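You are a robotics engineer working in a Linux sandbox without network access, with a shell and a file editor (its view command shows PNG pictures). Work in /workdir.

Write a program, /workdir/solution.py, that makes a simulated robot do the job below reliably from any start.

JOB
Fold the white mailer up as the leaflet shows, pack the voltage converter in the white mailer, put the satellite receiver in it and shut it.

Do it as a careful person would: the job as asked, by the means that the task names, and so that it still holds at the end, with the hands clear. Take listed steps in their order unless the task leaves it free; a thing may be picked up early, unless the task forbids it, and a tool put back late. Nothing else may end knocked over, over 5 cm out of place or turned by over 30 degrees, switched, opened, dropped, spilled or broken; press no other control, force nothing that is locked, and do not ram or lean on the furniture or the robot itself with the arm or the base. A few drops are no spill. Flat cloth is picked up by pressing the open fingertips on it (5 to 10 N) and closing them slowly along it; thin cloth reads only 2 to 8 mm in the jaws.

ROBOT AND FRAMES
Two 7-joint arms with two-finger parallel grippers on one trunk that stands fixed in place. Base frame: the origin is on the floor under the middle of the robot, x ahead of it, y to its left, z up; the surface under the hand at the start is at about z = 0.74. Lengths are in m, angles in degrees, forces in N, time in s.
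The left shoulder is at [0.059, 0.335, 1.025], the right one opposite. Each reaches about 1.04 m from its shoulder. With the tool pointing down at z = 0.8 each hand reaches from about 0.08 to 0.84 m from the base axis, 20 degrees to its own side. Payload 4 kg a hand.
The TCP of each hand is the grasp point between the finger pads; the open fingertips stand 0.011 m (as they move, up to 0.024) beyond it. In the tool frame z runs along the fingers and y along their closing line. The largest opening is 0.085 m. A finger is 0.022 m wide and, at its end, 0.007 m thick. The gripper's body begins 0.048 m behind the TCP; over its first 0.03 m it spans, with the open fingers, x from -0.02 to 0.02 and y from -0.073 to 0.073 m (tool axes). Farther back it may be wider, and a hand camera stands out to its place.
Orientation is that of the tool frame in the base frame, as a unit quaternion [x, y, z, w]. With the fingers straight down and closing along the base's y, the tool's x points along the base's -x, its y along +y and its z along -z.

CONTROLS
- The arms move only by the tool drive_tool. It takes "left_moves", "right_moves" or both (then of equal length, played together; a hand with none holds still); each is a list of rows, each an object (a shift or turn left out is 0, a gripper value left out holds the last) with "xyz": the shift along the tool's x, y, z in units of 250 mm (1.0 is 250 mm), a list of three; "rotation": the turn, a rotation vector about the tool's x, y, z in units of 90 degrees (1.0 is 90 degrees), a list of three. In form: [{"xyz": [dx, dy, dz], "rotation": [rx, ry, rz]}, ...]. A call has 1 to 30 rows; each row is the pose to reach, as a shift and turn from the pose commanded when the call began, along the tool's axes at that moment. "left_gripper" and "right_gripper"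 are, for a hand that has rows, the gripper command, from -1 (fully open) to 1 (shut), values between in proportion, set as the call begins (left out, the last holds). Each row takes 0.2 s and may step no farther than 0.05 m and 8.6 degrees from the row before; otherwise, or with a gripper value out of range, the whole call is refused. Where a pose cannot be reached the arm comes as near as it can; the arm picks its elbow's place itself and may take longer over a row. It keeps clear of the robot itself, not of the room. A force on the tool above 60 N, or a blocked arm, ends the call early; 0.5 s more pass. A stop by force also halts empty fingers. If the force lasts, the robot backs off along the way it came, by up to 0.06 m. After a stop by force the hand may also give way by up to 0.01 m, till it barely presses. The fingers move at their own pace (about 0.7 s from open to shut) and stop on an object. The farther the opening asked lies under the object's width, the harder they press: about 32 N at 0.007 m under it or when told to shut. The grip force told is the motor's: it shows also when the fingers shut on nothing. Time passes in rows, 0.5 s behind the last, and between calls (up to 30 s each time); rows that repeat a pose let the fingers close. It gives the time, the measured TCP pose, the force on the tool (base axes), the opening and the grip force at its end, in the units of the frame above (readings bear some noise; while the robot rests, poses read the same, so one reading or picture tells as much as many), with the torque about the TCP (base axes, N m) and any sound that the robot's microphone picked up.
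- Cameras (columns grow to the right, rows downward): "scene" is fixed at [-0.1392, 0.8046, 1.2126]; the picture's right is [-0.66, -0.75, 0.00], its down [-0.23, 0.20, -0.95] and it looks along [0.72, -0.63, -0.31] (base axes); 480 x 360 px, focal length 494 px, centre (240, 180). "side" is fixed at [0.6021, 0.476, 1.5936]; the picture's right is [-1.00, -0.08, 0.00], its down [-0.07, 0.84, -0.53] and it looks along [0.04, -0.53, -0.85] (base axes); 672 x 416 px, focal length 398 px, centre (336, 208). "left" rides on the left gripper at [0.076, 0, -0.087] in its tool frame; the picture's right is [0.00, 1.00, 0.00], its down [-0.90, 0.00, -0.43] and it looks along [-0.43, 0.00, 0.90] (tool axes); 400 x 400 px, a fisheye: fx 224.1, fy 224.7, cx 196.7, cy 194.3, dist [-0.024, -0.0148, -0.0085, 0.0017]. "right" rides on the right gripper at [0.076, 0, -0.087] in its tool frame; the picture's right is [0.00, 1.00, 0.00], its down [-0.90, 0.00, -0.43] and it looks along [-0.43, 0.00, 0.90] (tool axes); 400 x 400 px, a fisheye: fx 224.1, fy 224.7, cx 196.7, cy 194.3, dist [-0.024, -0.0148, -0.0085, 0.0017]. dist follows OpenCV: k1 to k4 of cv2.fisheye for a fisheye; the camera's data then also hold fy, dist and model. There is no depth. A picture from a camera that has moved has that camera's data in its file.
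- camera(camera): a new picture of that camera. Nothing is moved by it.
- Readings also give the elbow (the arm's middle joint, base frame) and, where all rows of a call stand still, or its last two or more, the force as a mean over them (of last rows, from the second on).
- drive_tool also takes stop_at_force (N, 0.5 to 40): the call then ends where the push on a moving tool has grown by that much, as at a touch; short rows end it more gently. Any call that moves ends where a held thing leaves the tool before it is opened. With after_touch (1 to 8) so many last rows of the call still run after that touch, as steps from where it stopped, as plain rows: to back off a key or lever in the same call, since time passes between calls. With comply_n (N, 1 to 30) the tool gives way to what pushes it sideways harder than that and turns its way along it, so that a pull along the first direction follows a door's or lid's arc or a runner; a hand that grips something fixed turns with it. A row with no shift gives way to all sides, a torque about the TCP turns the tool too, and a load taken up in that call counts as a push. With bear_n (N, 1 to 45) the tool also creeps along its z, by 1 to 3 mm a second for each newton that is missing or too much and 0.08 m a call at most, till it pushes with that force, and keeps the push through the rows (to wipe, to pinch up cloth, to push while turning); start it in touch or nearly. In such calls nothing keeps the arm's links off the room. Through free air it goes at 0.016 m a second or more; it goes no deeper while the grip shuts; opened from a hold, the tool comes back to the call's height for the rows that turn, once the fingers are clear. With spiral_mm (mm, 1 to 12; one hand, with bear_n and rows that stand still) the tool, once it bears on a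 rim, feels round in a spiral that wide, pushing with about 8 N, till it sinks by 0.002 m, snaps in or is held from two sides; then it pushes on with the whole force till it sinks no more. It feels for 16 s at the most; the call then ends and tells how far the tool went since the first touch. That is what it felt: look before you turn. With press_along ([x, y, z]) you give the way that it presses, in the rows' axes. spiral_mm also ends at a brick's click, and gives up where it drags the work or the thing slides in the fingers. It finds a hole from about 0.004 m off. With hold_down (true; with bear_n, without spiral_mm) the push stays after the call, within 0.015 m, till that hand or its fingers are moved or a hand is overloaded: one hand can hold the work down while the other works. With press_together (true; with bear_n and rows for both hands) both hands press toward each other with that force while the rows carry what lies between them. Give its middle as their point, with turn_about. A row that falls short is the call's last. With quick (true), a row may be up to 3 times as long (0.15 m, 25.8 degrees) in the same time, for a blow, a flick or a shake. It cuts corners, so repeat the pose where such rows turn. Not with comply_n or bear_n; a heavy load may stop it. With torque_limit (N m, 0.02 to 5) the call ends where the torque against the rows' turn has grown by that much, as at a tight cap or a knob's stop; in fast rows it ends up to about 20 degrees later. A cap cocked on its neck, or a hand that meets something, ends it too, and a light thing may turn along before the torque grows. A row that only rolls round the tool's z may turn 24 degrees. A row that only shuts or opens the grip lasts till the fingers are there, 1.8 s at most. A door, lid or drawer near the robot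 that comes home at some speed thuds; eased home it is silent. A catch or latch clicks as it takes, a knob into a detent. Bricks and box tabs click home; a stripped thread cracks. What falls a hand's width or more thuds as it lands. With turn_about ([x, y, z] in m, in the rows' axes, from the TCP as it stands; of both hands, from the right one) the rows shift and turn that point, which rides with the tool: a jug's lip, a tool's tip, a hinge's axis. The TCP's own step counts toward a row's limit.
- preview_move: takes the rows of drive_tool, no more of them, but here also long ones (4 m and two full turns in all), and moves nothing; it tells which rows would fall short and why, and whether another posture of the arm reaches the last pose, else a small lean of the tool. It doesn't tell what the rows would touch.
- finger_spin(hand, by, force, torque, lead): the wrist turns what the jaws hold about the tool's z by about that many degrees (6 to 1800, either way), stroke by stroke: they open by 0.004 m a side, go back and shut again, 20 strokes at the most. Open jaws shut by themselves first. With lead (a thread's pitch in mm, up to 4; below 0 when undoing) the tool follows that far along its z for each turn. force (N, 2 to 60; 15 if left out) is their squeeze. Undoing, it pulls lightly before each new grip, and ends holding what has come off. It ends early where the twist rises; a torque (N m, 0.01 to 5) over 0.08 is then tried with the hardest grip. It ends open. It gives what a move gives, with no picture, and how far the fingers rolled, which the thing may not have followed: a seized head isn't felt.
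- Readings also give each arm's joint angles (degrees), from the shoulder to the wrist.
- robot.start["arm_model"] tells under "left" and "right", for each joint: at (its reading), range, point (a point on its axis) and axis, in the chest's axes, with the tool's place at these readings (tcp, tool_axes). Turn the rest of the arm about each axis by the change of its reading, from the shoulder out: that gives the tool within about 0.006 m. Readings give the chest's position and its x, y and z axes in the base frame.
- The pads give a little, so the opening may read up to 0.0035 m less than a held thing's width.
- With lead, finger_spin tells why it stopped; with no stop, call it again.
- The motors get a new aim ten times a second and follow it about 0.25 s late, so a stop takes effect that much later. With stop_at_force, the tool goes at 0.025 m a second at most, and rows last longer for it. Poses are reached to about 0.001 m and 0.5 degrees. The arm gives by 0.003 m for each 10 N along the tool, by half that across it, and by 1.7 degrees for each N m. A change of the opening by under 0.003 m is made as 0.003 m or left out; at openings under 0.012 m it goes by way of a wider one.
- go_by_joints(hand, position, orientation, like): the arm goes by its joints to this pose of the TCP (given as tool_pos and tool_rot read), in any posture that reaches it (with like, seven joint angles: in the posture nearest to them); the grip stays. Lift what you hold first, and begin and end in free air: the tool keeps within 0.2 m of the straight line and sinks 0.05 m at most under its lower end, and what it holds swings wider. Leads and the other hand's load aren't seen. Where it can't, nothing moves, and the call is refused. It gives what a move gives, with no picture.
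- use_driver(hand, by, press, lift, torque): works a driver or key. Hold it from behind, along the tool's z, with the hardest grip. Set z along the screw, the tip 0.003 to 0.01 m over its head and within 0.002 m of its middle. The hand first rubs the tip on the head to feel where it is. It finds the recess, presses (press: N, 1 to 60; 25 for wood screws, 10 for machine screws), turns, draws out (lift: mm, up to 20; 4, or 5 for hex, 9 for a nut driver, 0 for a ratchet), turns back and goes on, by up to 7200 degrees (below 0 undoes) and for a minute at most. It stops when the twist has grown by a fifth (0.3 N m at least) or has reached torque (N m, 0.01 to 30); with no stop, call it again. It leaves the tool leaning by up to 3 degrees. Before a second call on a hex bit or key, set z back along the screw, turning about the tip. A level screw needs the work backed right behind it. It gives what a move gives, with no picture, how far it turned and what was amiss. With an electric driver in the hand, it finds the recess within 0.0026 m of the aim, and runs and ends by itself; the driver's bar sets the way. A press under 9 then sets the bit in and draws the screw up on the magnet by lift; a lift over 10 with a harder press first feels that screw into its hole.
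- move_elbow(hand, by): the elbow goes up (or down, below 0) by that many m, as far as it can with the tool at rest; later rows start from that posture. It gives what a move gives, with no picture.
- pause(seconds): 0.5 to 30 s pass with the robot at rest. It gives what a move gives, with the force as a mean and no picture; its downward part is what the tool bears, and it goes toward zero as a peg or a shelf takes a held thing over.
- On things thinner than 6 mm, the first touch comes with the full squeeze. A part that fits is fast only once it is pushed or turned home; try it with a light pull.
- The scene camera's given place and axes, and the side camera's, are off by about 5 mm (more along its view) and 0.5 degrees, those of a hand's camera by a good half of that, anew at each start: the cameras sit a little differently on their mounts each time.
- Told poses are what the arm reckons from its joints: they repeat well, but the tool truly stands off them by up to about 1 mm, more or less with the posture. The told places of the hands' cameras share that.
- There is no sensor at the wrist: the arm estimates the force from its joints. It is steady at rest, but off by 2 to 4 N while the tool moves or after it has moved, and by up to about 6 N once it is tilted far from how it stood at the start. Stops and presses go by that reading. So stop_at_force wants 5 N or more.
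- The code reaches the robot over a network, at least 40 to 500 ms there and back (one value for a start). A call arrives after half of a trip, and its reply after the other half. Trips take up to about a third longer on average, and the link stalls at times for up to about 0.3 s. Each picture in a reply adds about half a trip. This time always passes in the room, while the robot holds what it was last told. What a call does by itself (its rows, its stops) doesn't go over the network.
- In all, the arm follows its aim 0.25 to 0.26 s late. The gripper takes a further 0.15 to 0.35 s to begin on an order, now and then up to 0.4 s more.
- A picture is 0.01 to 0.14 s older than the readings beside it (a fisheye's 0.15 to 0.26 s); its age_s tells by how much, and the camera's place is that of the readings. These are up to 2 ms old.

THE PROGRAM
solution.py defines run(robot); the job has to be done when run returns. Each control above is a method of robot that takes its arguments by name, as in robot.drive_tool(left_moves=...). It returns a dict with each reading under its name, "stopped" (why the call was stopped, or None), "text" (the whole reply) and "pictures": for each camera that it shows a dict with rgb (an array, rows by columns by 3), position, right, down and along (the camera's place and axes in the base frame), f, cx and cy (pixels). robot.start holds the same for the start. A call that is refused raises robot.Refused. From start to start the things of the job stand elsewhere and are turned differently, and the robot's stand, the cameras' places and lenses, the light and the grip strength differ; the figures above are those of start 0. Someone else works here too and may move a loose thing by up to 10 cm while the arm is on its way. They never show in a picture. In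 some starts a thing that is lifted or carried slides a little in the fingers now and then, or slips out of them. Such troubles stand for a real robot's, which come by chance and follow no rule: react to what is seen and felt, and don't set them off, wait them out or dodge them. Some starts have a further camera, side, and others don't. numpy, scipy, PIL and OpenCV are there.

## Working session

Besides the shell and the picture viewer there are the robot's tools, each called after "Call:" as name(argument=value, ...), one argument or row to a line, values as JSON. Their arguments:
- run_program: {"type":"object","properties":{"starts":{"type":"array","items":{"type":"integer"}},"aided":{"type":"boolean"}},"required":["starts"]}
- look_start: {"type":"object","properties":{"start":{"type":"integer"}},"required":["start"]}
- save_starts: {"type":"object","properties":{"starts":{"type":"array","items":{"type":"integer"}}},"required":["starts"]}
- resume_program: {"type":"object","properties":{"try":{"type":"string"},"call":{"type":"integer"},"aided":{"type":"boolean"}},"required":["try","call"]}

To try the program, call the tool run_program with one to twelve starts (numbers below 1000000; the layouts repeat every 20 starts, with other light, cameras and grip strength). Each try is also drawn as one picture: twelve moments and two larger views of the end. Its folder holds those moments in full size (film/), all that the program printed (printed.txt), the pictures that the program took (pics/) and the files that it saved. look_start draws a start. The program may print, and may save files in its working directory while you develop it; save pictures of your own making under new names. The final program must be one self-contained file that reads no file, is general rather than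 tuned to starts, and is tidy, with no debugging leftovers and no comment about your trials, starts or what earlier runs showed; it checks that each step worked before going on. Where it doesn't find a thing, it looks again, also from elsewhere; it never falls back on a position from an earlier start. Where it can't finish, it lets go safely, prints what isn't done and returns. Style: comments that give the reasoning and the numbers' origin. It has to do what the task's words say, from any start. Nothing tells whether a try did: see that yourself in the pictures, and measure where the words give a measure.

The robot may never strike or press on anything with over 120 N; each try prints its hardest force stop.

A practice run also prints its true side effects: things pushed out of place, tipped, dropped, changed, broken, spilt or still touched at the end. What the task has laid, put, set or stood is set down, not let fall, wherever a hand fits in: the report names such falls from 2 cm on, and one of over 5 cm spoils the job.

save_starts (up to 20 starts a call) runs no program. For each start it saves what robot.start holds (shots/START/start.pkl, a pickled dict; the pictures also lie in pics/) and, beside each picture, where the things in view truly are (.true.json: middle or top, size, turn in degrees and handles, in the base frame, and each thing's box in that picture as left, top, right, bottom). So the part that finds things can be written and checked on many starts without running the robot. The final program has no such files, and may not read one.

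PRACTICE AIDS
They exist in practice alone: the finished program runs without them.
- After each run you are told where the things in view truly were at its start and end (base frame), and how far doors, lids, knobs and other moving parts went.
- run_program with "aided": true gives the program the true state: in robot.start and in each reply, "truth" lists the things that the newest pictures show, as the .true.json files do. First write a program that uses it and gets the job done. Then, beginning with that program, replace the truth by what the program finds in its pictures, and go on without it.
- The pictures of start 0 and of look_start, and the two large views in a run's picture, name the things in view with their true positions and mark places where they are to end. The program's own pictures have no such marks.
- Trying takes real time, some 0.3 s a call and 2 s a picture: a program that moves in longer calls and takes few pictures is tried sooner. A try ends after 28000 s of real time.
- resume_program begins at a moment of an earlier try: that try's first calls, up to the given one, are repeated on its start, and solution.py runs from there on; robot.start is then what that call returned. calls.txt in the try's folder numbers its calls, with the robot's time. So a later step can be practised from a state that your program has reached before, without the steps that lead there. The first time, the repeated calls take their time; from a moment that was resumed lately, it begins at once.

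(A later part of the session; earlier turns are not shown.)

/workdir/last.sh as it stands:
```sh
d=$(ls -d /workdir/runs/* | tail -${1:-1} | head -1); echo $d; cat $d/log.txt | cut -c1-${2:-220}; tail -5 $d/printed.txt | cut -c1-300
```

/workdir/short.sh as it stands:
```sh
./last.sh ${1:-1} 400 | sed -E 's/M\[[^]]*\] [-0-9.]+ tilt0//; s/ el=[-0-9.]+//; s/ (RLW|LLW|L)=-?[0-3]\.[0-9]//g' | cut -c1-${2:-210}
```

Call:
resume_program(
  try="052_start4",
  call=95,
  aided=true,
)

```text
start 4: the program ran to its end; ended at 227 s after 12 calls; force stops 0; side effects: pm box left back ear is still touched; pm box left front ear is still touched; pm box lid is still touched; picture: runs/053_start4/film.png
truly, at the start (base frame, m): white mailer middle [0.368, 0.089, 0.741], turned -97.0 degrees; voltage converter middle [0.596, -0.269, 0.761], turned 116.0 degrees; white mailer inside top [0.372, 0.088, 0.743], turned -97.0 degrees; satellite receiver middle [0.512, -0.311, 0.761], turned 116.0 degrees; small work board middle [0.554, -0.29, 0.746], turned 116.0 degrees; white mailer back wall middle [0.452, 0.078, 0.741], turned to -0.0 degrees (shut 90.0, open 0.0); white mailer lid middle [0.534, 0.068, 0.741], turned to -0.0 degrees (shut 90.0, open 0.0); white mailer left back ear middle [0.464, 0.192, 0.741], turned to 0.0 degrees (shut 90.0, open 0.0); white mailer right back ear middle [0.437, -0.034, 0.741], turned to 0.0 degrees (shut 90.0, open 0.0); white mailer left lid wing middle [0.547, 0.172, 0.741], turned to 0.0 degrees (shut 90.0, open 0.0); white mailer right lid wing middle [0.522, -0.035, 0.741], turned to 0.0 degrees (shut 90.0, open 0.0); white mailer left outer wall middle [0.383, 0.212, 0.741], turned to -0.0 degrees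 (shut 90.0, open 0.0); white mailer right outer wall middle [0.353, -0.034, 0.741], turned to -0.0 degrees (shut 90.0, open 0.0); white mailer tuck flap middle [0.613, 0.059, 0.741], turned to -0.0 degrees (shut 90.0, open 0.0); white mailer front wall middle [0.285, 0.099, 0.741], turned to 0.0 degrees (shut 90.0, open 0.0); white mailer left wall top middle [0.387, 0.246, 0.741], turned to 0.0 degrees (shut 90.0, open 0.0)
truly, at the end (base frame, m): white mailer middle [0.367, 0.087, 0.742], turned -97.0 degrees; voltage converter middle [0.596, -0.269, 0.761], turned 116.0 degrees; white mailer inside top [0.371, 0.087, 0.743], turned -97.0 degrees; satellite receiver middle [0.512, -0.311, 0.761], turned 116.0 degrees; white mailer right back ear middle [0.386, -0.006, 0.771], turned to 89.5 degrees (shut 90.0, open 0.0); white mailer right inner wall middle [0.356, 0.001, 0.773], turned to 92.1 degrees (shut 90.0, open 0.0); white mailer right outer wall middle [0.355, -0.006, 0.772], turned to 89.5 degrees (shut 90.0, open 0.0); white mailer right wall top middle [0.356, -0.002, 0.803], turned to 87.3 degrees (shut 90.0, open 0.0); white mailer left back ear middle [0.409, 0.174, 0.771], turned to 85.6 degrees (shut 90.0, open 0.0); white mailer left front ear middle [0.348, 0.182, 0.771], turned to 85.7 degrees (shut 90.0, open 0.0); white mailer right front ear middle [0.325, 0.002, 0.771], turned to 89.5 degrees (shut 90.0, open 0.0); white mailer left lid wing middle [0.436, 0.183, 0.855], turned to -0.6 degrees (shut 90.0, open 0.0); white mailer left outer wall middle [0.383, 0.21, 0.742], turned to 0.8 degrees (shut 90.0, open 0.0); white mailer right lid wing middle [0.41, -0.024, 0.855], turned to -1.4 degrees (shut 90.0, open 0.0); white mailer back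 wall middle [0.421, 0.08, 0.772], turned to 89.7 degrees (shut 90.0, open 0.0); white mailer left wall top middle [0.388, 0.244, 0.742], turned to -0.4 degrees (shut 90.0, open 0.0)
truly, parts that move: white mailer back wall turns from 90 (shut) to 0 (open) degrees: -0 at the start, -0 to 89.7 on the way, 89.7 at the end; white mailer lid turns from 90 (shut) to 0 (open) degrees: -0 at the start, -1.1 to -0 on the way, -1 at the end; white mailer left back ear turns from 90 (shut) to 0 (open) degrees: 0 at the start, 0 to 87.5 on the way, 85.6 at the end; white mailer right back ear turns from 90 (shut) to 0 (open) degrees: 0 at the start, 0 to 89.5 on the way, 89.5 at the end; white mailer left lid wing turns from 90 (shut) to 0 (open) degrees: 0 at the start, -0.6 to 0 on the way, -0.6 at the end; white mailer right lid wing turns from 90 (shut) to 0 (open) degrees: 0 at the start, -1.4 to 0 on the way, -1.4 at the end; white mailer left outer wall turns from 90 (shut) to 0 (open) degrees: -0 at the start, -0 to 1.1 on the way, 0.8 at the end; white mailer right outer wall turns from 90 (shut) to 0 (open) degrees: -0 at the start, -0 to 90.5 on the way, 89.5 at the end
```

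```bash
cd /workdir && ./short.sh 1 400
```

```text
/workdir/runs/053_start4
[1] unload t=214 oF=8 tip=[90.2, 36.4, 28.0] F=[-2.9, -4.5, -1.1] M[0.368, 0.088, 0.743] -98.0 tilt1 RIW=114.5 ROW=90.1 RWT=64.4 LBE=87.5 LFE=87.7 RFE=89.7 LOW=1.1 BW=89.0
[2] w=0.0092 t=215 oF=8 tip=[91.0, 37.4, 24.7] F=[-3.3, -4.1, 3.2]  RIW=114.2 ROW=90.2 RWT=65.7 LBE=86.8 LFE=87.0 RFE=89.7 LOW=0.8 BW=89.1
[3] z16 w=0.0092 {'b~': np.float64(89.6), 'b': 89.1} t=216 oF=7 tip=[90.9, 37.4, 24.6] F=[-1.0, -7.6, 21.3]  RIW=114.1 ROW=90.2 RWT=65.8 LBE=86.7 LFE=87.0 RFE=89.7 LOW=0.8 BW=89.1
[4] z12 w=0.0092 {'b~': np.float64(89.6), 'b': 89.1, 'f': 87.3} t=217 oF=8 tip=[90.9, 37.5, 24.5] F=[-0.2, -9.2, 27.4]  RIW=113.4 ROW=90.1 RWT=66.6 LBE=86.7 LFE=86.9 RFE=89.6 LOW=0.8 BW=89.1 FW=87.3
[5] z9 w=0.0092 {'b~': np.float64(89.6), 'b': 89.2, 'f': 87.3} t=218 oF=8 tip=[90.9, 37.7, 24.2] F=[0.4, -10.3, 34.1]  RIW=111.0 ROW=90.0 RWT=69.0 LBE=86.7 LFE=86.9 RFE=89.5 LOW=0.8 BW=89.2 FW=87.3
[6] z6 w=0.0096 {'b~': np.float64(89.6), 'b': 89.4, 'f': 87.3} t=219 oF=8 tip=[91.0, 37.8, 22.7] F=[0.8, -11.3, 39.4]  RIW=99.8 ROW=89.7 RWT=80.5 LBE=86.7 LFE=86.9 RFE=89.5 LOW=0.8 BW=89.4 FW=87.3
     > heard: click, click
[7] z4 w=0.0096 {'b~': np.float64(89.6), 'b': 89.4, 'f': 87.4} t=220 oF=7 tip=[90.9, 37.9, 22.4] F=[1.0, -10.1, 40.3]  RIW=99.1 ROW=89.7 RWT=81.3 LBE=86.7 LFE=86.9 RFE=89.5 LOW=0.8 BW=89.4 FW=87.4
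[8] z2 w=0.0096 {'b~': np.float64(90.1), 'b': 89.5, 'f': 87.5} t=221 oF=6 tip=[90.8, 38.0, 22.3] F=[1.2, -11.7, 45.1]  RIW=97.0 ROW=89.6 RWT=83.4 LBE=86.6 LFE=86.9 RFE=89.5 LOW=0.8 BW=89.5 FW=87.5
[9] wait t=223 oF=7 tip=[91.0, 37.9, 21.3] F=[2.3, -10.5, 44.6]  RIW=92.4 ROW=89.6 RWT=88.0 LBE=86.6 LFE=86.8 RFE=89.5 LOW=0.8 BW=89.6 FW=87.6
[10] z22 t=225 oF=7 tip=[91.0, 37.8, 21.7] F=[-2.0, -3.9, -0.1]  RIW=92.0 ROW=89.6 RWT=88.5 LBE=86.5 LFE=86.7 RFE=89.5 LOW=0.8 BW=89.7
[11] open t=226 oF=7 tip=[91.4, 36.9, 25.9] F=[0.4, -3.3, 0.0]  RIW=92.1 ROW=89.5 RWT=87.3 LBE=85.6 LFE=85.7 RFE=89.5 LOW=0.8 BW=89.7
drift=[1.1, -1.9],-0.10
```

```bash
cd /workdir && ls && cat lib.py && cat sk.py && cat exp.py && cat mk.sh last.sh short.sh
```

```text
exp.py
geo.py
ikm.py
last.sh
lib.py
log.txt
mk.sh
model.py
ov.py
pics
plan.py
poses.pkl
runs
short.sh
shots
sk.py
solution.py
start0
t1.py
t2.py
t3.py
t4.py
t5.py
t6.py
t7.py
t8.py
tools_common.py
v
import numpy as np, cv2, pickle
from scipy.spatial.transform import Rotation as Rot, Slerp
np.set_printoptions(precision=4,suppress=True,linewidth=200)
HANDS=('left','right')
def unit(v):
    v=np.asarray(v,float); return v/np.linalg.norm(v)
def frame(z,x):
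    z=unit(z); x=np.asarray(x,float); x=unit(x-z*(x@z)); return np.stack([x,np.cross(z,x),z],1)
def rot(axis,deg):
    return Rot.from_rotvec(unit(axis)*np.radians(deg)).as_matrix()
class Arms:
    def __init__(s,robot):
        s.r=robot; s.last=robot.start; s.cmd={}; s.n=0
        for h in HANDS: s.sync(h)
    def pose(s,h):
        return np.array(s.last[h+'_tool_pos']),Rot.from_quat(s.last[h+'_tool_rot']).as_matrix()
    def sync(s,h): s.cmd[h]=s.pose(h)
    def force(s,h): return np.array(s.last[h+'_ft_force'])
    def show(s,tag=''):
        L=s.last
        print(f"[{s.n}] {tag} t={L['time_s']} stop={L['stopped']}", *[f"\n     {h[0]} p={np.array(L[h+'_tool_pos'])} err={(np.array(L[h+'_tool_pos'])-s.cmd[h][0])*1000} F={L[h+'_ft_force']} w={L[h+'_grip_width']} q={L[h+'_joint angles']}" for h in HANDS])
        for l in L['text'].split('\n'):
            if not (l.startswith(('left_','right_','time_s','chest'))): print('     >',l)
    def path(s,paths,step=0.04,turn=8.0):
        n=max(len(p) for p in paths.values())
        cur={h:s.cmd[h] for h in paths}; out={h:[] for h in paths}
        for i in range(n):
            nxt={h:paths[h][min(i,len(paths[h])-1)] for h in paths}
            k=1
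            for h in paths:
                k=max(k,int(np.ceil(np.linalg.norm(nxt[h][0]-cur[h][0])/step-1e-6)),int(np.ceil(np.degrees(Rot.from_matrix(cur[h][1].T@nxt[h][1]).magnitude())/turn-1e-6)))
            for h in paths:
                rv=Rot.from_matrix(cur[h][1].T@nxt[h][1]).as_rotvec()
                for j in range(1,k+1):
                    out[h].append((cur[h][0]+(nxt[h][0]-cur[h][0])*j/k,cur[h][1]@Rot.from_rotvec(rv*j/k).as_matrix()))
            cur=nxt
        return out
    def rows(s,h,poses):
        p0,R0=s.cmd[h]
        return [{'xyz':(R0.T@(p-p0)/0.25).tolist(),'rotation':(Rot.from_matrix(R0.T@R).as_rotvec()/(np.pi/2)).tolist()} for p,R in poses]
    def move(s,left=None,right=None,step=0.04,turn=8.0,grip=None,**kw):
        paths={h:p for h,p in (('left',left),('right',right)) if p is not None}
        out=s.path(paths,step,turn); n=len(next(iter(out.values())))
        for a in range(0,n,30):
            args=dict(kw)
            for h in out:
                args[h+'_moves']=s.rows(h,out[h][a:a+30])
                if grip and h in grip and a==0: args[h+'_gripper']=1-2*grip[h]/0.085
            s.last=s.r.drive_tool(**args); s.n+=1
            if 'out of reach' in s.last['text'] or 'short by' in s.last['text']:
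                brief(s,'SHORT'); print(s.last['left_joint angles'],s.last['right_joint angles'])
                if STRICT: raise SystemExit
            if s.last['stopped'] or 'bear_n' in kw:
                for h in (HANDS if s.last['stopped'] else out): s.sync(h)
                if s.last['stopped']:
                    print('   STOPPED:',str(s.last['stopped'])[:200]); return False
            else:
                for h in out: s.cmd[h]=out[h][a:a+30][-1]
        return True
    def cam(s,name):
        r=s.r.camera(camera=name); s.n+=1
        s.truth=r.get('truth')
        return r['pictures'][name]
TABLE=0.74
class Box:
    def __init__(s,x,y,yaw):
        s.o=np.array([x,y,TABLE]); s.R=rot([0,0,1],yaw); s.yaw=yaw
    def p(s,q): return s.o+s.R@np.asarray(q,float)
    def inv(s,p): return s.R.T@(np.asarray(p)-s.o)
    def pose(s,q,R,tip=(0,0,0.024)):
        Rw=s.R@R
        return s.p(q)-Rw@np.asarray(tip,float),Rw
def truebox(tr):
    t={x['name']:x for x in tr}
    m=t['white mailer']; return Box(m['centre'][0],m['centre'][1],m['yaw'])
def angles(tr):
    out=[]
    for t in tr or []:
        if t['name']=='white mailer': out.insert(0,f"M{t['centre']} {t['yaw']} tilt{t['tilt']}")
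        if 'now' in t and abs(t['now'])>0.5: out.append(''.join(w[0] for w in t['name'].split()[2:]).upper()+f"={t['now']}")
    return ' '.join(out)
def brief(A,tag):
    L=A.last
    print(f"[{A.n}] {tag} t={L['time_s']} {'STOP ' if L['stopped'] else ''}",*[f"{h[0]}:F={L[h+'_ft_force']} e={np.round((np.array(L[h+'_tool_pos'])-A.cmd[h][0])*1000,1).tolist()}" for h in HANDS],angles(L.get('truth')))
    for l in L['text'].split('\n'):
        if not (l.startswith(('left_','right_','time_s','chest','left joints allow','right joints allow','truth')) or 'changed by as much' in l): print('     >',l[:300])
import builtins
_log=open('log.txt','w')
def print(*a,**k):
    builtins.print(*a,file=_log,flush=True)
def ang(A,name):
    for t in A.last.get('truth') or []:
        if t['name']=='white mailer '+name: return t['now']
def one(A,B,h,tag,tip=(0,0,0.024)):
    p,R=A.pose(h)
    print(f"[{A.n}] {tag} {'STOP ' if A.last['stopped'] else ''}tip={np.round(B.inv(p+R@np.array(tip))*1000,1).tolist()} F={np.round(B.R.T@A.force(h),1).tolist()}",angles(A.last.get('truth')))
def tip_z(w):
    L=np.hypot(0.037,0.044); return 0.011+np.sqrt(L*L-(0.037-(0.0853-w)/2)**2)-0.044
def hold(A,B,h,q,R,tip,n=35,above=0.05):
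    q=np.array(q,float)
    A.move(**{h:[B.pose(q+[0,0,above],R,tip),B.pose(q+[0,0,0.003],R,tip)]},grip=None)
    A.move(**{h:[A.cmd[h]]*8},bear_n=n,hold_down=True,press_along=(A.cmd[h][1].T@[0,0,-1]).tolist())
def sind(a): return np.sin(np.radians(a))
def cosd(a): return np.cos(np.radians(a))
def roll(A,**turns):
    n=int(np.ceil(max(abs(t) for t in turns.values())/23))
    args={h+'_moves':[{'rotation':[0,0,t*k/n/90]} for k in range(1,n+1)] for h,t in turns.items()}
    A.last=A.r.drive_tool(**args); A.n+=1
    for h,t in turns.items(): A.cmd[h]=(A.cmd[h][0],A.cmd[h][1]@rot([0,0,1],t))

class Arm:
    def __init__(s,start,h):
        m=start['arm_model'][h]; s.at=np.array(m['at']); s.rng=np.array(m['range']); s.pt=np.array(m['point'])+start['chest position']
        s.ax=np.array([unit(a) for a in m['axis']]); s.tcp=np.array(m['tcp'])+start['chest position']; s.R=Rot.from_matrix(np.array(m['tool_axes']).T).as_matrix()
    def fk(s,q):
        R=np.eye(3); t=np.zeros(3); pts=[]; axs=[]
        for i in range(7):
            pts.append(R@s.pt[i]+t); axs.append(R@s.ax[i])
            Q=Rot.from_rotvec(s.ax[i]*np.radians(q[i]-s.at[i])).as_matrix()
            t=R@(s.pt[i]-Q@s.pt[i])+t; R=R@Q
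        return R@s.tcp+t,R@s.R,np.array(pts),np.array(axs)
    def posture(s,p,R):
        q=np.array([0,35,-25,90,15,65,0.]); nom=q.copy()
        for k in range(25):
            p0,R0,pts,axs=s.fk(q)
            z=np.cross(R0[:,2],R[:,2]); J=np.r_[np.cross(axs,p0-pts).T,0.3*(np.eye(3)-np.outer(R0[:,2],R0[:,2]))@axs.T][:,:6]
            Ji=J.T@np.linalg.inv(J@J.T+1e-4*np.eye(6))
            g=np.zeros(6); g[2]=np.radians(nom[2]-q[2])
            dq=Ji@np.r_[p-p0,0.3*z]+(np.eye(6)-Ji@J)@g*(k<20)
            q[:6]+=np.degrees(dq)*min(1,0.4/max(np.abs(dq).max(),1e-9))
        p0,R0,pts,axs=s.fk(q)
        q[6]=np.degrees(Rot.from_matrix(R@R0.T).as_rotvec()@axs[6])
        if q[6]<-168: q[6]+=360
        return q
def goto(A,h,pose):
    q=Arm(MODEL,h).posture(*pose)
    A.last=A.r.go_by_joints(hand=h,position=pose[0].tolist(),orientation=Rot.from_matrix(pose[1]).as_quat().tolist(),like=np.clip(q,-172,172).tolist()); A.n+=1
    A.sync(h); print('goto',h,np.round(q).tolist(),A.last[h+'_joint angles'],A.last['time_s'],np.round((A.cmd[h][0]-pose[0])*1000,1))
def bearing(h,R):
    # where the camera points once the tool is stood upright: 0 toward the robot, 90 inward, 180 away
    ax=np.cross(R[:,2],[0,0,-1]); n=np.linalg.norm(ax)
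    x=Rot.from_rotvec(ax/max(n,1e-9)*np.arctan2(n,-R[2,2])).apply(R[:,0])
    return (np.degrees(np.arctan2(x[1]*SIDE[h],-x[0]))+60)%360-60
def swing_twist(A,h,pose):
    p0,R0=A.cmd[h]; p1,R1=pose
    ax=np.cross(R0[:,2],R1[:,2]); n=np.linalg.norm(ax)
    sw=ax/max(n,1e-9)*np.arctan2(n,R0[:,2]@R1[:,2])
    D=(Rot.from_rotvec(sw).as_matrix()@R0).T@R1; tw=np.degrees(np.arctan2(D[1,0],D[0,0]))
    want=(bearing(h,R1)-bearing(h,R0))*SIDE[h]
    tw+=360*np.round((want-tw)/360)
    return sw,tw
def travel(A,grip=None,**goal):
    st={h:swing_twist(A,h,g) for h,g in goal.items()}
    n=int(np.ceil(max(max(np.linalg.norm(goal[h][0]-A.cmd[h][0])/0.045,np.hypot(np.degrees(np.linalg.norm(sw)),tw)/16) for h,(sw,tw) in st.items())+1e-6))
    paths={h:[(A.cmd[h][0]+(goal[h][0]-A.cmd[h][0])*k/n,Rot.from_rotvec(sw*k/n).as_matrix()@A.cmd[h][1]@rot([0,0,1],tw*k/n)) for k in range(1,n+1)] for h,(sw,tw) in st.items()}
    A.move(**paths,step=0.14,turn=25,quick=True,grip=grip)
    print('travel',{h:round(t) for h,(s,t) in st.items()},A.last['time_s'],[np.round(A.last[h+'_joint angles']).tolist() for h in goal])
def normal(A):
    for h in HANDS:
        q=A.last[h+'_joint angles']
        if q[2]>10 or q[1]<0:
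            goto(A,h,(np.array([0.45,0.25 if h=='left' else -0.25,1.0]),frame([0,0,-1],[-1,-0.6*(-SIDE[h]),0])))
def tipat(A,B,h,tip):
    p,R=A.pose(h); return B.inv(p+R@np.array(tip))

MODEL={'arm_model': {'left': {'at': [17.15, 22.92, -21.98, 79.61, 8.55, 78.93, 140.8], 'range': [[-175.0, 175.0], [-126.0, 126.0], [-175.0, 175.0], [2.0, 145.0], [-175.0, 175.0], [-117.0, 117.0], [-175.0, 175.0]], 'point': [[0.06, 0.33, -0.1284], [0.0616, 0.3351, 0.0], [0.1418, 0.3171, 0.1938], [0.2162, 0.2879, 0.3885], [0.371, 0.1536, 0.35], [0.4516, 0.0878, 0.33], [0.4518, 0.0874, 0.1625]], 'axis': [[0.0, 0.0, -1.0], [0.2949, 0.9555, 0.0], [0.3721, -0.1149, 0.921], [0.6029, 0.7844, -0.1458], [0.7613, -0.6203, -0.1891], [0.6317, 0.7752, 0.0003], [0.0024, -0.0016, -1.0]], 'slides': [False, False, False, False, False, False, False], 'tcp': [0.4522, 0.0871, 0.0205], 'tool_axes': [[-1.0, -0.0004, -0.0024], [-0.0004, 1.0, -0.0016], [0.0024, -0.0016, -1.0]]}, 'right': {'at': [-35.29, 23.34, -58.02, 92.8, 20.33, 75.22, 154.11], 'range': [[-175.0, 175.0], [-126.0, 126.0], [-175.0, 175.0], [2.0, 145.0], [-175.0, 175.0], [-117.0, 117.0], [-175.0, 175.0]], 'point': [[0.06, -0.33, -0.1284], [0.0569, -0.3344, 0.0], [0.1213, -0.3878, 0.1932], [0.1872, -0.4303, 0.3885], [0.3665, -0.3367, 0.3376], [0.4586, -0.2919, 0.3106], [0.4586, -0.2916, 0.1432]], 'axis': [[0.0, 0.0, 1.0], [0.5778, 0.8162, 0.0], [-0.3234, 0.2289, -0.9181], [-0.3296, 0.8823, 0.3361], [-0.8701, -0.422, 0.2545], [-0.4364, 0.8998, 0.0001], [-0.0005, -0.0003, 1.0]], 'slides': [False, False, False, False, False, False, False], 'tcp': [0.4586, -0.2916, 0.0011], 'tool_axes': [[-1.0, 0.0003, -0.0005], [0.0003, 1.0, 0.0003], [0.0005, 0.0003, -1.0]]}}, 'chest position': [0, 0, 1.025]}

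SIDE={'left':-1,'right':1}
def tool(cam,out=0,fwd=0,yaw=0):
    roll={'front':0,'in':90}.get(cam,cam)
    return rot([0,0,1],yaw)@rot([1,0,0],fwd)@rot([0,1,0],out)@rot([0,0,1],-roll)@frame([0,0,-1],[0,-1,0])
def mp(B,h,q,R,tip):
    s=SIDE[h]; M=np.diag([s,1,1]); N=np.diag([1,s,1])
    return B.pose(M@np.asarray(q,float),M@R@N,N@np.asarray(tip,float))
def rep(A,B,h,tag,tip=(0,0,0.024)):
    o='left' if h=='right' else 'right'
    one(A,B,h,f"{tag} t={A.last['time_s']:.0f} oF={A.force(o)[2]:.0f} el={A.last['right_elbow'][1]:.2f}",(tip[0],tip[1]*SIDE[h],tip[2]))
def press(A,h,n):
    A.move(**{h:[A.cmd[h]]*8},bear_n=n,hold_down=True,press_along=(A.cmd[h][1].T@[0,0,-1]).tolist())
def rise(A,h,dz):
    p,R=A.cmd[h]; A.move(**{h:[(p+[0,0,dz],R)]},step=0.03); A.sync(h)

STRICT=True
REF={'front wall':(0,-0.054),'back wall':(0,0.054)}
for _n,_s in (('right',1),('left',-1)):
    REF[_n+' outer wall']=(_s*0.0934,0)
FLAT={'front wall':(0,-0.0843),'back wall':(0,0.0845),'lid':(0,0.167),'tuck flap':(0,0.2467)}
for _n,_s in (('right',1),('left',-1)):
    FLAT.update({_n+' outer wall':(_s*0.1238,0),_n+' wall top':(_s*0.1576,0),_n+' inner wall':(_s*0.191,0)})
def finebox(tr):
    a=[];b=[]
    for t in tr:
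        n=t['name'][13:]
        if t['name']=='white mailer': a.append((0,0)); b.append(t['centre'][:2]); y0=t['yaw']
        if n in REF: a.append(REF[n]); b.append(t['pivot'][:2])
        if n in FLAT and abs(t['centre'][2]-0.7415)<0.0015: a.append(FLAT[n]); b.append(t['centre'][:2])
    a=np.array(a); b=np.array(b); A_=a-a.mean(0); B_=b-b.mean(0)
    y=np.degrees(np.arctan2((A_[:,0]*B_[:,1]-A_[:,1]*B_[:,0]).sum(),(A_*B_).sum()))
    if len(a)<4: y=y0
    o=b.mean(0)-rot([0,0,1],y)[:2,:2]@a.mean(0)
    return Box(o[0],o[1],y)
def drift(A,B):
    N=finebox(A.last['truth']); return f"drift={np.round(B.inv(N.o)[:2]*1000,1).tolist()},{N.yaw-B.yaw:.2f}"
def hold_floor(A,B,h,u,v,out=35,fwd=0,n=45,over=0.03):
    R=tool('front',out,fwd); tip=(0,-0.0075,0.024)
    A.move(**{h:[mp(B,h,[u,v,over],R,tip),mp(B,h,[u,v,0.005],R,tip)]})
    press(A,h,n)
def where(A,B,h,tip):
    s=SIDE[h]; return tipat(A,B,h,(tip[0],s*tip[1],tip[2]))*[s,1,1]
def hook(A,B,h,E,n,R,tip,L,top,push=0.0045,m=None):
    # E edge point, n its outward normal, m the outward normal of the hinge L behind it
    E=np.array(E,float); n=np.array(n,float); m=n if m is None else np.array(m,float); Z=np.array([0,0,1.])
    go=lambda P,**k:A.move(**{h:[mp(B,h,q,R,tip) for q in P]},**k)
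    for k in range(3):
        z=-0.0012*Z
        go([E+0.007*n+x*Z for x in (0.02,0.01,0.005,0.0025,0.001,0)]+[E+0.006*n+z,E+0.006*n+z]+[E-x*n+z for x in list(np.arange(-0.004,push,0.002))+[push]]+[E-push*n])
        d=-push
        for j in range(3):
            lag=(where(A,B,h,tip)-E)@n-d
            if abs(lag-push)<0.001: break
            d-=push-lag; go([E+d*n+z,E+d*n])
        rep(A,B,h,f'push lag={lag*1000:.1f} d={d*1000:.1f}',tip)
        if k==0: E=E+(d+lag)*n
        E0=E-push*n; r=L-push*0.7
        def arc(b): return E0-m*r*(1-cosd(b))+Z*r*sind(b)
        at=lambda x:arc(np.degrees(np.arcsin(x/r)))
        go([at(x) for x in list(np.arange(0.001,0.012,0.001))+[0.012,0.014,0.016]])
        lag=(where(A,B,h,tip)-at(0.016))@m
        rep(A,B,h,f'rise16 lag={lag*1000:.1f}',tip)
        if lag>0.0013:
            go([at(x) for x in list(np.arange(0.018,0.03,0.002))+list(np.arange(0.03,r*sind(top),0.004))]+[arc(top)])
            lag=(where(A,B,h,tip)-arc(top))@m
            rep(A,B,h,f'rise lag={lag*1000:.1f}',tip)
            go([arc(top*0.75),arc(top*0.5),arc(top*0.3),arc(top*0.3)+0.013*n],step=0.015)
            return E
    raise SystemExit
def front_wall(A,B,h,top=140):
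    u=0.03; L=0.0605; w=.085
    R=tool('in',fwd=3); tip=(0.0,-w/2,tip_z(w))
    e=hook(A,B,h,[u,-0.1145,0],[0,-1,0],R,tip,L,32,0.007)[1]; hv=e+L
    go=lambda P,**k:A.move(**{h:P},**k)
    def T(v,z): return mp(B,h,[u,v,z],R,tip)
    d=0.012
    def fw(a): return T(hv-(L-0.0035)*cosd(a),L*sind(a)-d) if a<90 else T(hv+0.001-(L-d)*cosd(a)-0.0015*sind(a),0.0025+(L-d)*sind(a)-0.0015*cosd(a))
    go([T(e-0.008,0.004)]+[fw(a) for a in list(range(14,top,6))+[top]],step=0.01); rep(A,B,h,'fold',tip)
    go([fw(a) for a in range(top,60,-12)]+[T(e+0.02,0.05),T(e+0.02,0.09)],step=0.02); rep(A,B,h,'free',tip)
def back_wall(A,B,h,top,a0=None):
    w=0.085; k=19; tip=(0,w/2,tip_z(w)); R=tool('in',fwd=-3); r=0.150; d=0.014
    go=lambda P,**k:A.move(**{h:P},**k)
    def at(b,r,d=0.0,u=0.114): return mp(B,h,[u,0.054+r*cosd(b),r*sind(b)-d],R,tip)
    def fw(a): return at(a,r-0.0005,d) if a<90 else at(a,r-d)
    if a0 is None:
        R1=tool('in',fwd=-3,yaw=-k)
        go([mp(B,h,[0.11,0.21,0.1],R1,tip)])
        hook(A,B,h,[0.108,0.2045,0],[sind(k),cosd(k),0],R1,tip,0.1505,42,0.0045,[0,1,0])
        go([at(8,r+0.01,d)]); a0=8
    else:
        go([at(a0-12,r,d-0.06),at(a0-12,r,d)],step=0.02); a0-=8
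    go([fw(a) for a in list(range(a0,top,5))+[top]],step=0.015); rep(A,B,h,f'fold {top}',tip)
    lo=top*0.5-12
    go([fw(a) for a in np.arange(top,lo,-8)]+[at(lo,r,d),at(lo,r,d-0.06)],step=0.025); rep(A,B,h,'free',tip)
def key(B,h,k,cam='front',tip=(0,0,0.024)):
    return mp(B,h,np.array(k[:3])/1000,tool(cam,k[3],k[4]),tip)
EAR={1:[(156,75,80,30,18),(158,88,40,30,18),(152,97,24,30,18),(142,98,20,30,18),(141,80,21,30,18),(140,70,23,30,18),(136,57,27,30,17),(129,45,29,28,15),(120,35,30,26,12),(110,28,32,23,10),(99,25,34,20,8),(87,27,37,17,6),(75,33,39,15,4),(63,42,35,15,4),(54,53,29,15,4)],
    -1:[(130,-106,80,0,-6),(130,-106,35,0,-6),(131,-90,32,0,-5),(132,-75,29,0,-2),(131,-58,28,0,2),(127,-45,29,0,3),(120,-35,30,0,4),(110,-28,32,0,5),(99,-25,34,0,6),(87,-27,37,2,6),(76,-32,39,3,6),(64,-41,35,4,6),(55,-51,30,4,6)]}
def ear(A,B,h,t):
    K=EAR[t]; go=lambda P,**k:A.move(**{h:[key(B,h,q) for q in P]},**k)
    travel(A,**{h:key(B,h,K[0])},grip={h:0})
    go(K[1:-4],step=0.01); rep(A,B,h,'90')
    go(K[-4:],step=0.008); rep(A,B,h,'top')
    k=K[-6]
    go(K[-2:-7:-1]+[(k[0]+8,k[1],90,k[3],k[4])],step=0.02); rep(A,B,h,'free')
def right_up(A,B,h,n=18):
    u=0.092
    go=lambda P,**k:A.move(**{h:P},**k)
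    def T(z,w,f=0,v=0,u=u): return mp(B,h,[u,v,z],tool('in',fwd=f),(0,0,tip_z(w)))
    w=0.085
    travel(A,**{h:T(0.09,w,v=0.002)},grip={h:w})
    go([T(0.07,w,v=0.002),T(0.062,w,v=0.002),T(0.057,w,v=0.002)],step=0.01); rep(A,B,h,'touch',(0,0,tip_z(w)))
    w=0.045
    go([T(0.048,w,v=0.001)]*3,grip={h:w}); rep(A,B,h,f'w={A.last[h+"_grip_width"]}',(0,0,tip_z(w)))
    w=0.02
    go([T(0.044,w,4),T(0.041,w,8),T(0.041,w,10)],grip={h:w}); rep(A,B,h,f'w={A.last[h+"_grip_width"]}',(0,0,tip_z(w)))
    go([T(0.041,w,10,u=u-0.012)],step=0.005); rep(A,B,h,'shift',(0,0,tip_z(w)))
    press(A,h,n); rep(A,B,h,f'held w={A.last[h+"_grip_width"]}',(0,0,tip_z(w)))
def K(B,h,u,z,o,f,w): return mp(B,h,[u/1000,0,z/1000],tool('front',o,f),(0,w/2 if w else 0.0076,tip_z(w)))
def side_up(A,B,h,back=True):
    go=lambda P,**k:A.move(**{h:[K(B,h,*q) for q in P]},**k)
    R=tool('front',1); tip=(0,0.0076,0.024)
    travel(A,**{h:mp(B,h,[0.226,0,0.04],R,tip)},grip={h:0})
    hook(A,B,h,[0.219,0,0],[1,0,0],R,tip,0.085,35,0.0055)
    arc=lambda a:(93.4+np.interp(a,[6,20],[121,115])*cosd(a),119*sind(a)-9,1,min(8,a/7),0)
    go([(228,3,1,0,0)]+[arc(a) for a in list(range(6,31,3))+list(range(35,71,5))],step=0.012); rep(A,B,h,'70',tip)
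    if back:
        P=[(115,106,5,8,0),(97,107,10,8,0),(78,105,17,8,0),(62,97,25,8,0),(53,85,25,8,0)]
        go(P,step=0.008); rep(A,B,h,'150',tip)
        go(P[::-1]+[(140,92,5,8,0),(150,88,5,8,0)],step=0.012); rep(A,B,h,'back',tip)
def side_in(A,B,h):
    go=lambda P,**k:A.move(**{h:[K(B,h,*q) for q in P]},**k)
    w=0.05; tip=(0,w/2,tip_z(w))
    go([(150,90,5,8,w),(150,90,5,8,w),(125,100,5,8,w),(105,105,10,8,w),(85,105,17,8,w),(66,99,25,8,w),(55,86,30,8,w),(52,74,30,8,w)],grip={h:w},step=0.008); rep(A,B,h,'170',tip)
    go([(51,62,24,8,w),(49,48,14,8,w),(48,34,0,8,w)],step=0.006); rep(A,B,h,'220',tip)
    for u,z,w in ((62,26,0.035),(75,18,0.021),(84.5,14,0.0108),(85.2,14,0.0097)):
        go([(u,z,0,8,w)]*3,grip={h:w if w>0.01 else 0}); rep(A,B,h,f'w={A.last[h+"_grip_width"]}',(0,w/2,tip_z(w))); sounds(A)
def sounds(A):
    std=('tool_pos','tool_rot','ft_force','ft_torque','grip_width','grasp_force','joint angles','elbow','joints allow','chest','time_s','still pressing','mean force')
    for l in A.last['text'].split('\n'):
        if not any(k in l.split(':')[0] for k in std) and not l.startswith('truth'): print('     >',l[:300])
def wallang(A,B):
    out={}
    for t in A.last['truth']:
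        n=t['name'][13:]
        if n in('front wall','back wall'): out[n[0]]=t['now']
        if n in('left lid wing','right lid wing','lid') and 'b' not in out:
            q=B.inv(t['centre']); out['b~']=round(np.degrees(np.arctan2(q[2]-0.0015,q[1]-0.054)),1)
    return out
def run(robot):
    A=Arms(robot); B=Box(0.3692,0.0882,-97.38)
    h='right'; tip=(0,0,0.024)
    rise(A,h,0.016); rep(A,B,h,'unload',tip)
    T=lambda v,z,f,u=90.3,o=0:mp(B,h,[u/1000,v/1000,z/1000],tool('front',o,f),tip)
    go=lambda P,**k:A.move(**{h:[T(*q) for q in P]},**k)
    go([(37,24,45)]*4,grip={h:0}); rep(A,B,h,f'w={A.last[h+"_grip_width"]}',tip); sounds(A)
    for z in (16,12,9,6,4,2):
        go([(37,z,45)],step=0.003); rep(A,B,h,f'z{z} w={A.last[h+"_grip_width"]} {wallang(A,B)}',tip); sounds(A)
        if A.force(h)[2]>48: break
    go([(37,z,45)]*10); rep(A,B,h,f'wait',tip); sounds(A)
    go([(37,22,45)],step=0.005); rep(A,B,h,f'z22',tip); sounds(A)
    go([(37,26,45)]*3,grip={h:0.06}); rep(A,B,h,'open',tip); sounds(A)
    A.cam('left')
    print(drift(A,B))
cat lib.py sk.py exp.py > solution.py; python -c "import ast;ast.parse(open('solution.py').read())"
d=$(ls -d /workdir/runs/* | tail -${1:-1} | head -1); echo $d; cat $d/log.txt | cut -c1-${2:-220}; tail -5 $d/printed.txt | cut -c1-300
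./last.sh ${1:-1} 400 | sed -E 's/M\[[^]]*\] [-0-9.]+ tilt0//; s/ el=[-0-9.]+//; s/ (RLW|LLW|L)=-?[0-3]\.[0-9]//g' | cut -c1-${2:-210}
```

```bash
cd /workdir && ls runs | tail -12 && ls runs/053*/ runs/053*/pics runs/053*/film && cat runs/053*/calls.txt | tail -60 | cut -c1-160 && ./short.sh 1
```

```text
042_start4
043_start4
044_start4
045_start4
046_start4
047_start4
048_start4
049_start4
050_start4
051_start4
052_start4
053_start4
runs/053_start4/:
calls.txt
film
film.png
log.txt
pics
printed.txt
solution.py

runs/053_start4/film:
00_195s.png
01_195s.png
02_206s.png
03_206s.png
04_206s.png
05_206s.png
06_217s.png
07_217s.png
08_217s.png
09_217s.png
10_227s.png
11_227s.png

runs/053_start4/pics:
140_left.json
140_left.png
48 122.4 s drive_tool
49 126.8 s drive_tool
50 129.1 s drive_tool
51 131.3 s drive_tool
52 132.7 s drive_tool
53 134.9 s drive_tool
54 137.5 s drive_tool
55 138.8 s drive_tool
56 140.3 s drive_tool
57 141.5 s drive_tool
58 142.8 s drive_tool
59 144.1 s drive_tool
60 146.3 s drive_tool
61 148.1 s drive_tool
62 150.4 s drive_tool
63 151.4 s drive_tool
64 153.6 s drive_tool
65 155.2 s drive_tool
66 157.4 s drive_tool
67 158.4 s drive_tool
68 161.5 s drive_tool
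69 162.5 s drive_tool
70 168.3 s drive_tool
71 169.9 s drive_tool
72 173.0 s drive_tool
73 175.2 s drive_tool
74 179.0 s drive_tool
75 180.9 s drive_tool
76 181.9 s drive_tool
77 182.9 s drive_tool
78 184.0 s drive_tool
79 189.6 s drive_tool
80 190.8 s drive_tool
81 192.6 s drive_tool
82 194.1 s drive_tool
83 195.0 s drive_tool
84 196.8 s drive_tool
85 198.4 s drive_tool
86 199.8 s drive_tool
87 201.7 s drive_tool
88 203.4 s drive_tool
89 205.7 s drive_tool
90 206.9 s drive_tool
91 208.6 s drive_tool
92 209.4 s drive_tool
93 210.2 s drive_tool
94 211.1 s drive_tool
95 211.9 s drive_tool
96 213.5 s drive_tool
97 214.9 s drive_tool
98 216.2 s drive_tool
99 217.2 s drive_tool
100 218.1 s drive_tool
101 218.9 s drive_tool
102 219.7 s drive_tool
103 220.6 s drive_tool
104 223.2 s drive_tool
105 224.6 s drive_tool
106 226.3 s drive_tool
107 226.5 s camera
/workdir/runs/053_start4
[1] unload t=214 oF=8 tip=[90.2, 36.4, 28.0] F=[-2.9, -4.5, -1.1] M[0.368, 0.088, 0.743] -98.0 tilt1 RIW=114.5 ROW=90.1 RWT=64.4 LBE=87.5 LFE=87.7 RFE=89.7 LOW=1.1 BW=89.0
[2] w=0.0092 t=215 oF=8 tip=[91.0, 37.4, 24.7] F=[-3.3, -4.1, 3.2]  RIW=114.2 ROW=90.2 RWT=65.7 LBE=86.8 LFE=87.0 RFE=89.7 LOW=0.8 BW=89.1
[3] z16 w=0.0092 {'b~': np.float64(89.6), 'b': 89.1} t=216 oF=7 tip=[90.9, 37.4, 24.6] F=[-1.0, -7.6, 21.3]  RIW=114.1 ROW=90.2 RWT=65.8 LBE=86.7 LFE=87.0 RFE=89.7 LOW=0.8 BW=89.1
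[4] z12 w=0.0092 {'b~': np.float64(89.6), 'b': 89.1, 'f': 87.3} t=217 oF=8 tip=[90.9, 37.5, 24.5] F=[-0.2, -9.2, 27.4]  RIW=113.4 ROW=90.1 RWT=66.6 LBE=86.7 LFE=86.9 RFE=89.6 LOW=0.8 BW=89.1 FW=87.3
[5] z9 w=0.0092 {'b~': np.float64(89.6), 'b': 89.2, 'f': 87.3} t=218 oF=8 tip=[90.9, 37.7, 24.2] F=[0.4, -10.3, 34.1]  RIW=111.0 ROW=90.0 RWT=69.0 LBE=86.7 LFE=86.9 RFE=89.5 LOW=0.8 BW=89.2 FW=87.3
[6] z6 w=0.0096 {'b~': np.float64(89.6), 'b': 89.4, 'f': 87.3} t=219 oF=8 tip=[91.0, 37.8, 22.7] F=[0.8, -11.3, 39.4]  RIW=99.8 ROW=89.7 RWT=80.5 LBE=86.7 LFE=86.9 RFE=89.5 LOW=0.8 BW=89.4 FW=87.3
     > heard: click, click
[7] z4 w=0.0096 {'b~': np.float64(89.6), 'b': 89.4, 'f': 87.4} t=220 oF=7 tip=[90.9, 37.9, 22.4] F=[1.0, -10.1, 40.3]  RIW=99.1 ROW=89.7 RWT=81.3 LBE=86.7 LFE=86.9 RFE=89.5 LOW=0.8 BW=89.4 FW=87.4
[8] z2 w=0.0096 {'b~': np.float64(90.1), 'b': 89.5, 'f': 87.5} t=221 oF=6 tip=[90.8, 38.0, 22.3] F=[1.2, -11.7, 45.1]  RIW=97.0 ROW=89.6 RWT=83.4 LBE=86.6 LFE=86.9 RFE=89.5 LOW=0.8 BW=89.5 FW=87.5
[9] wait t=223 oF=7 tip=[91.0, 37.9, 21.3] F=[2.3, -10.5, 44.6]  RIW=92.4 ROW=89.6 RWT=88.0 LBE=86.6 LFE=86.8 RFE=89.5 LOW=0.8 BW=89.6 FW=87.6
[10] z22 t=225 oF=7 tip=[91.0, 37.8, 21.7] F=[-2.0, -3.9, -0.1]  RIW=92.0 ROW=89.6 RWT=88.5 LBE=86.5 LFE=86.7 RFE=89.5 LOW=0.8 BW=89.7
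[11] open t=226 oF=7 tip=[91.4, 36.9, 25.9] F=[0.4, -3.3, 0.0]  RIW=92.1 ROW=89.5 RWT=87.3 LBE=85.6 LFE=85.7 RFE=89.5 LOW=0.8 BW=89.7
drift=[1.1, -1.9],-0.10
```

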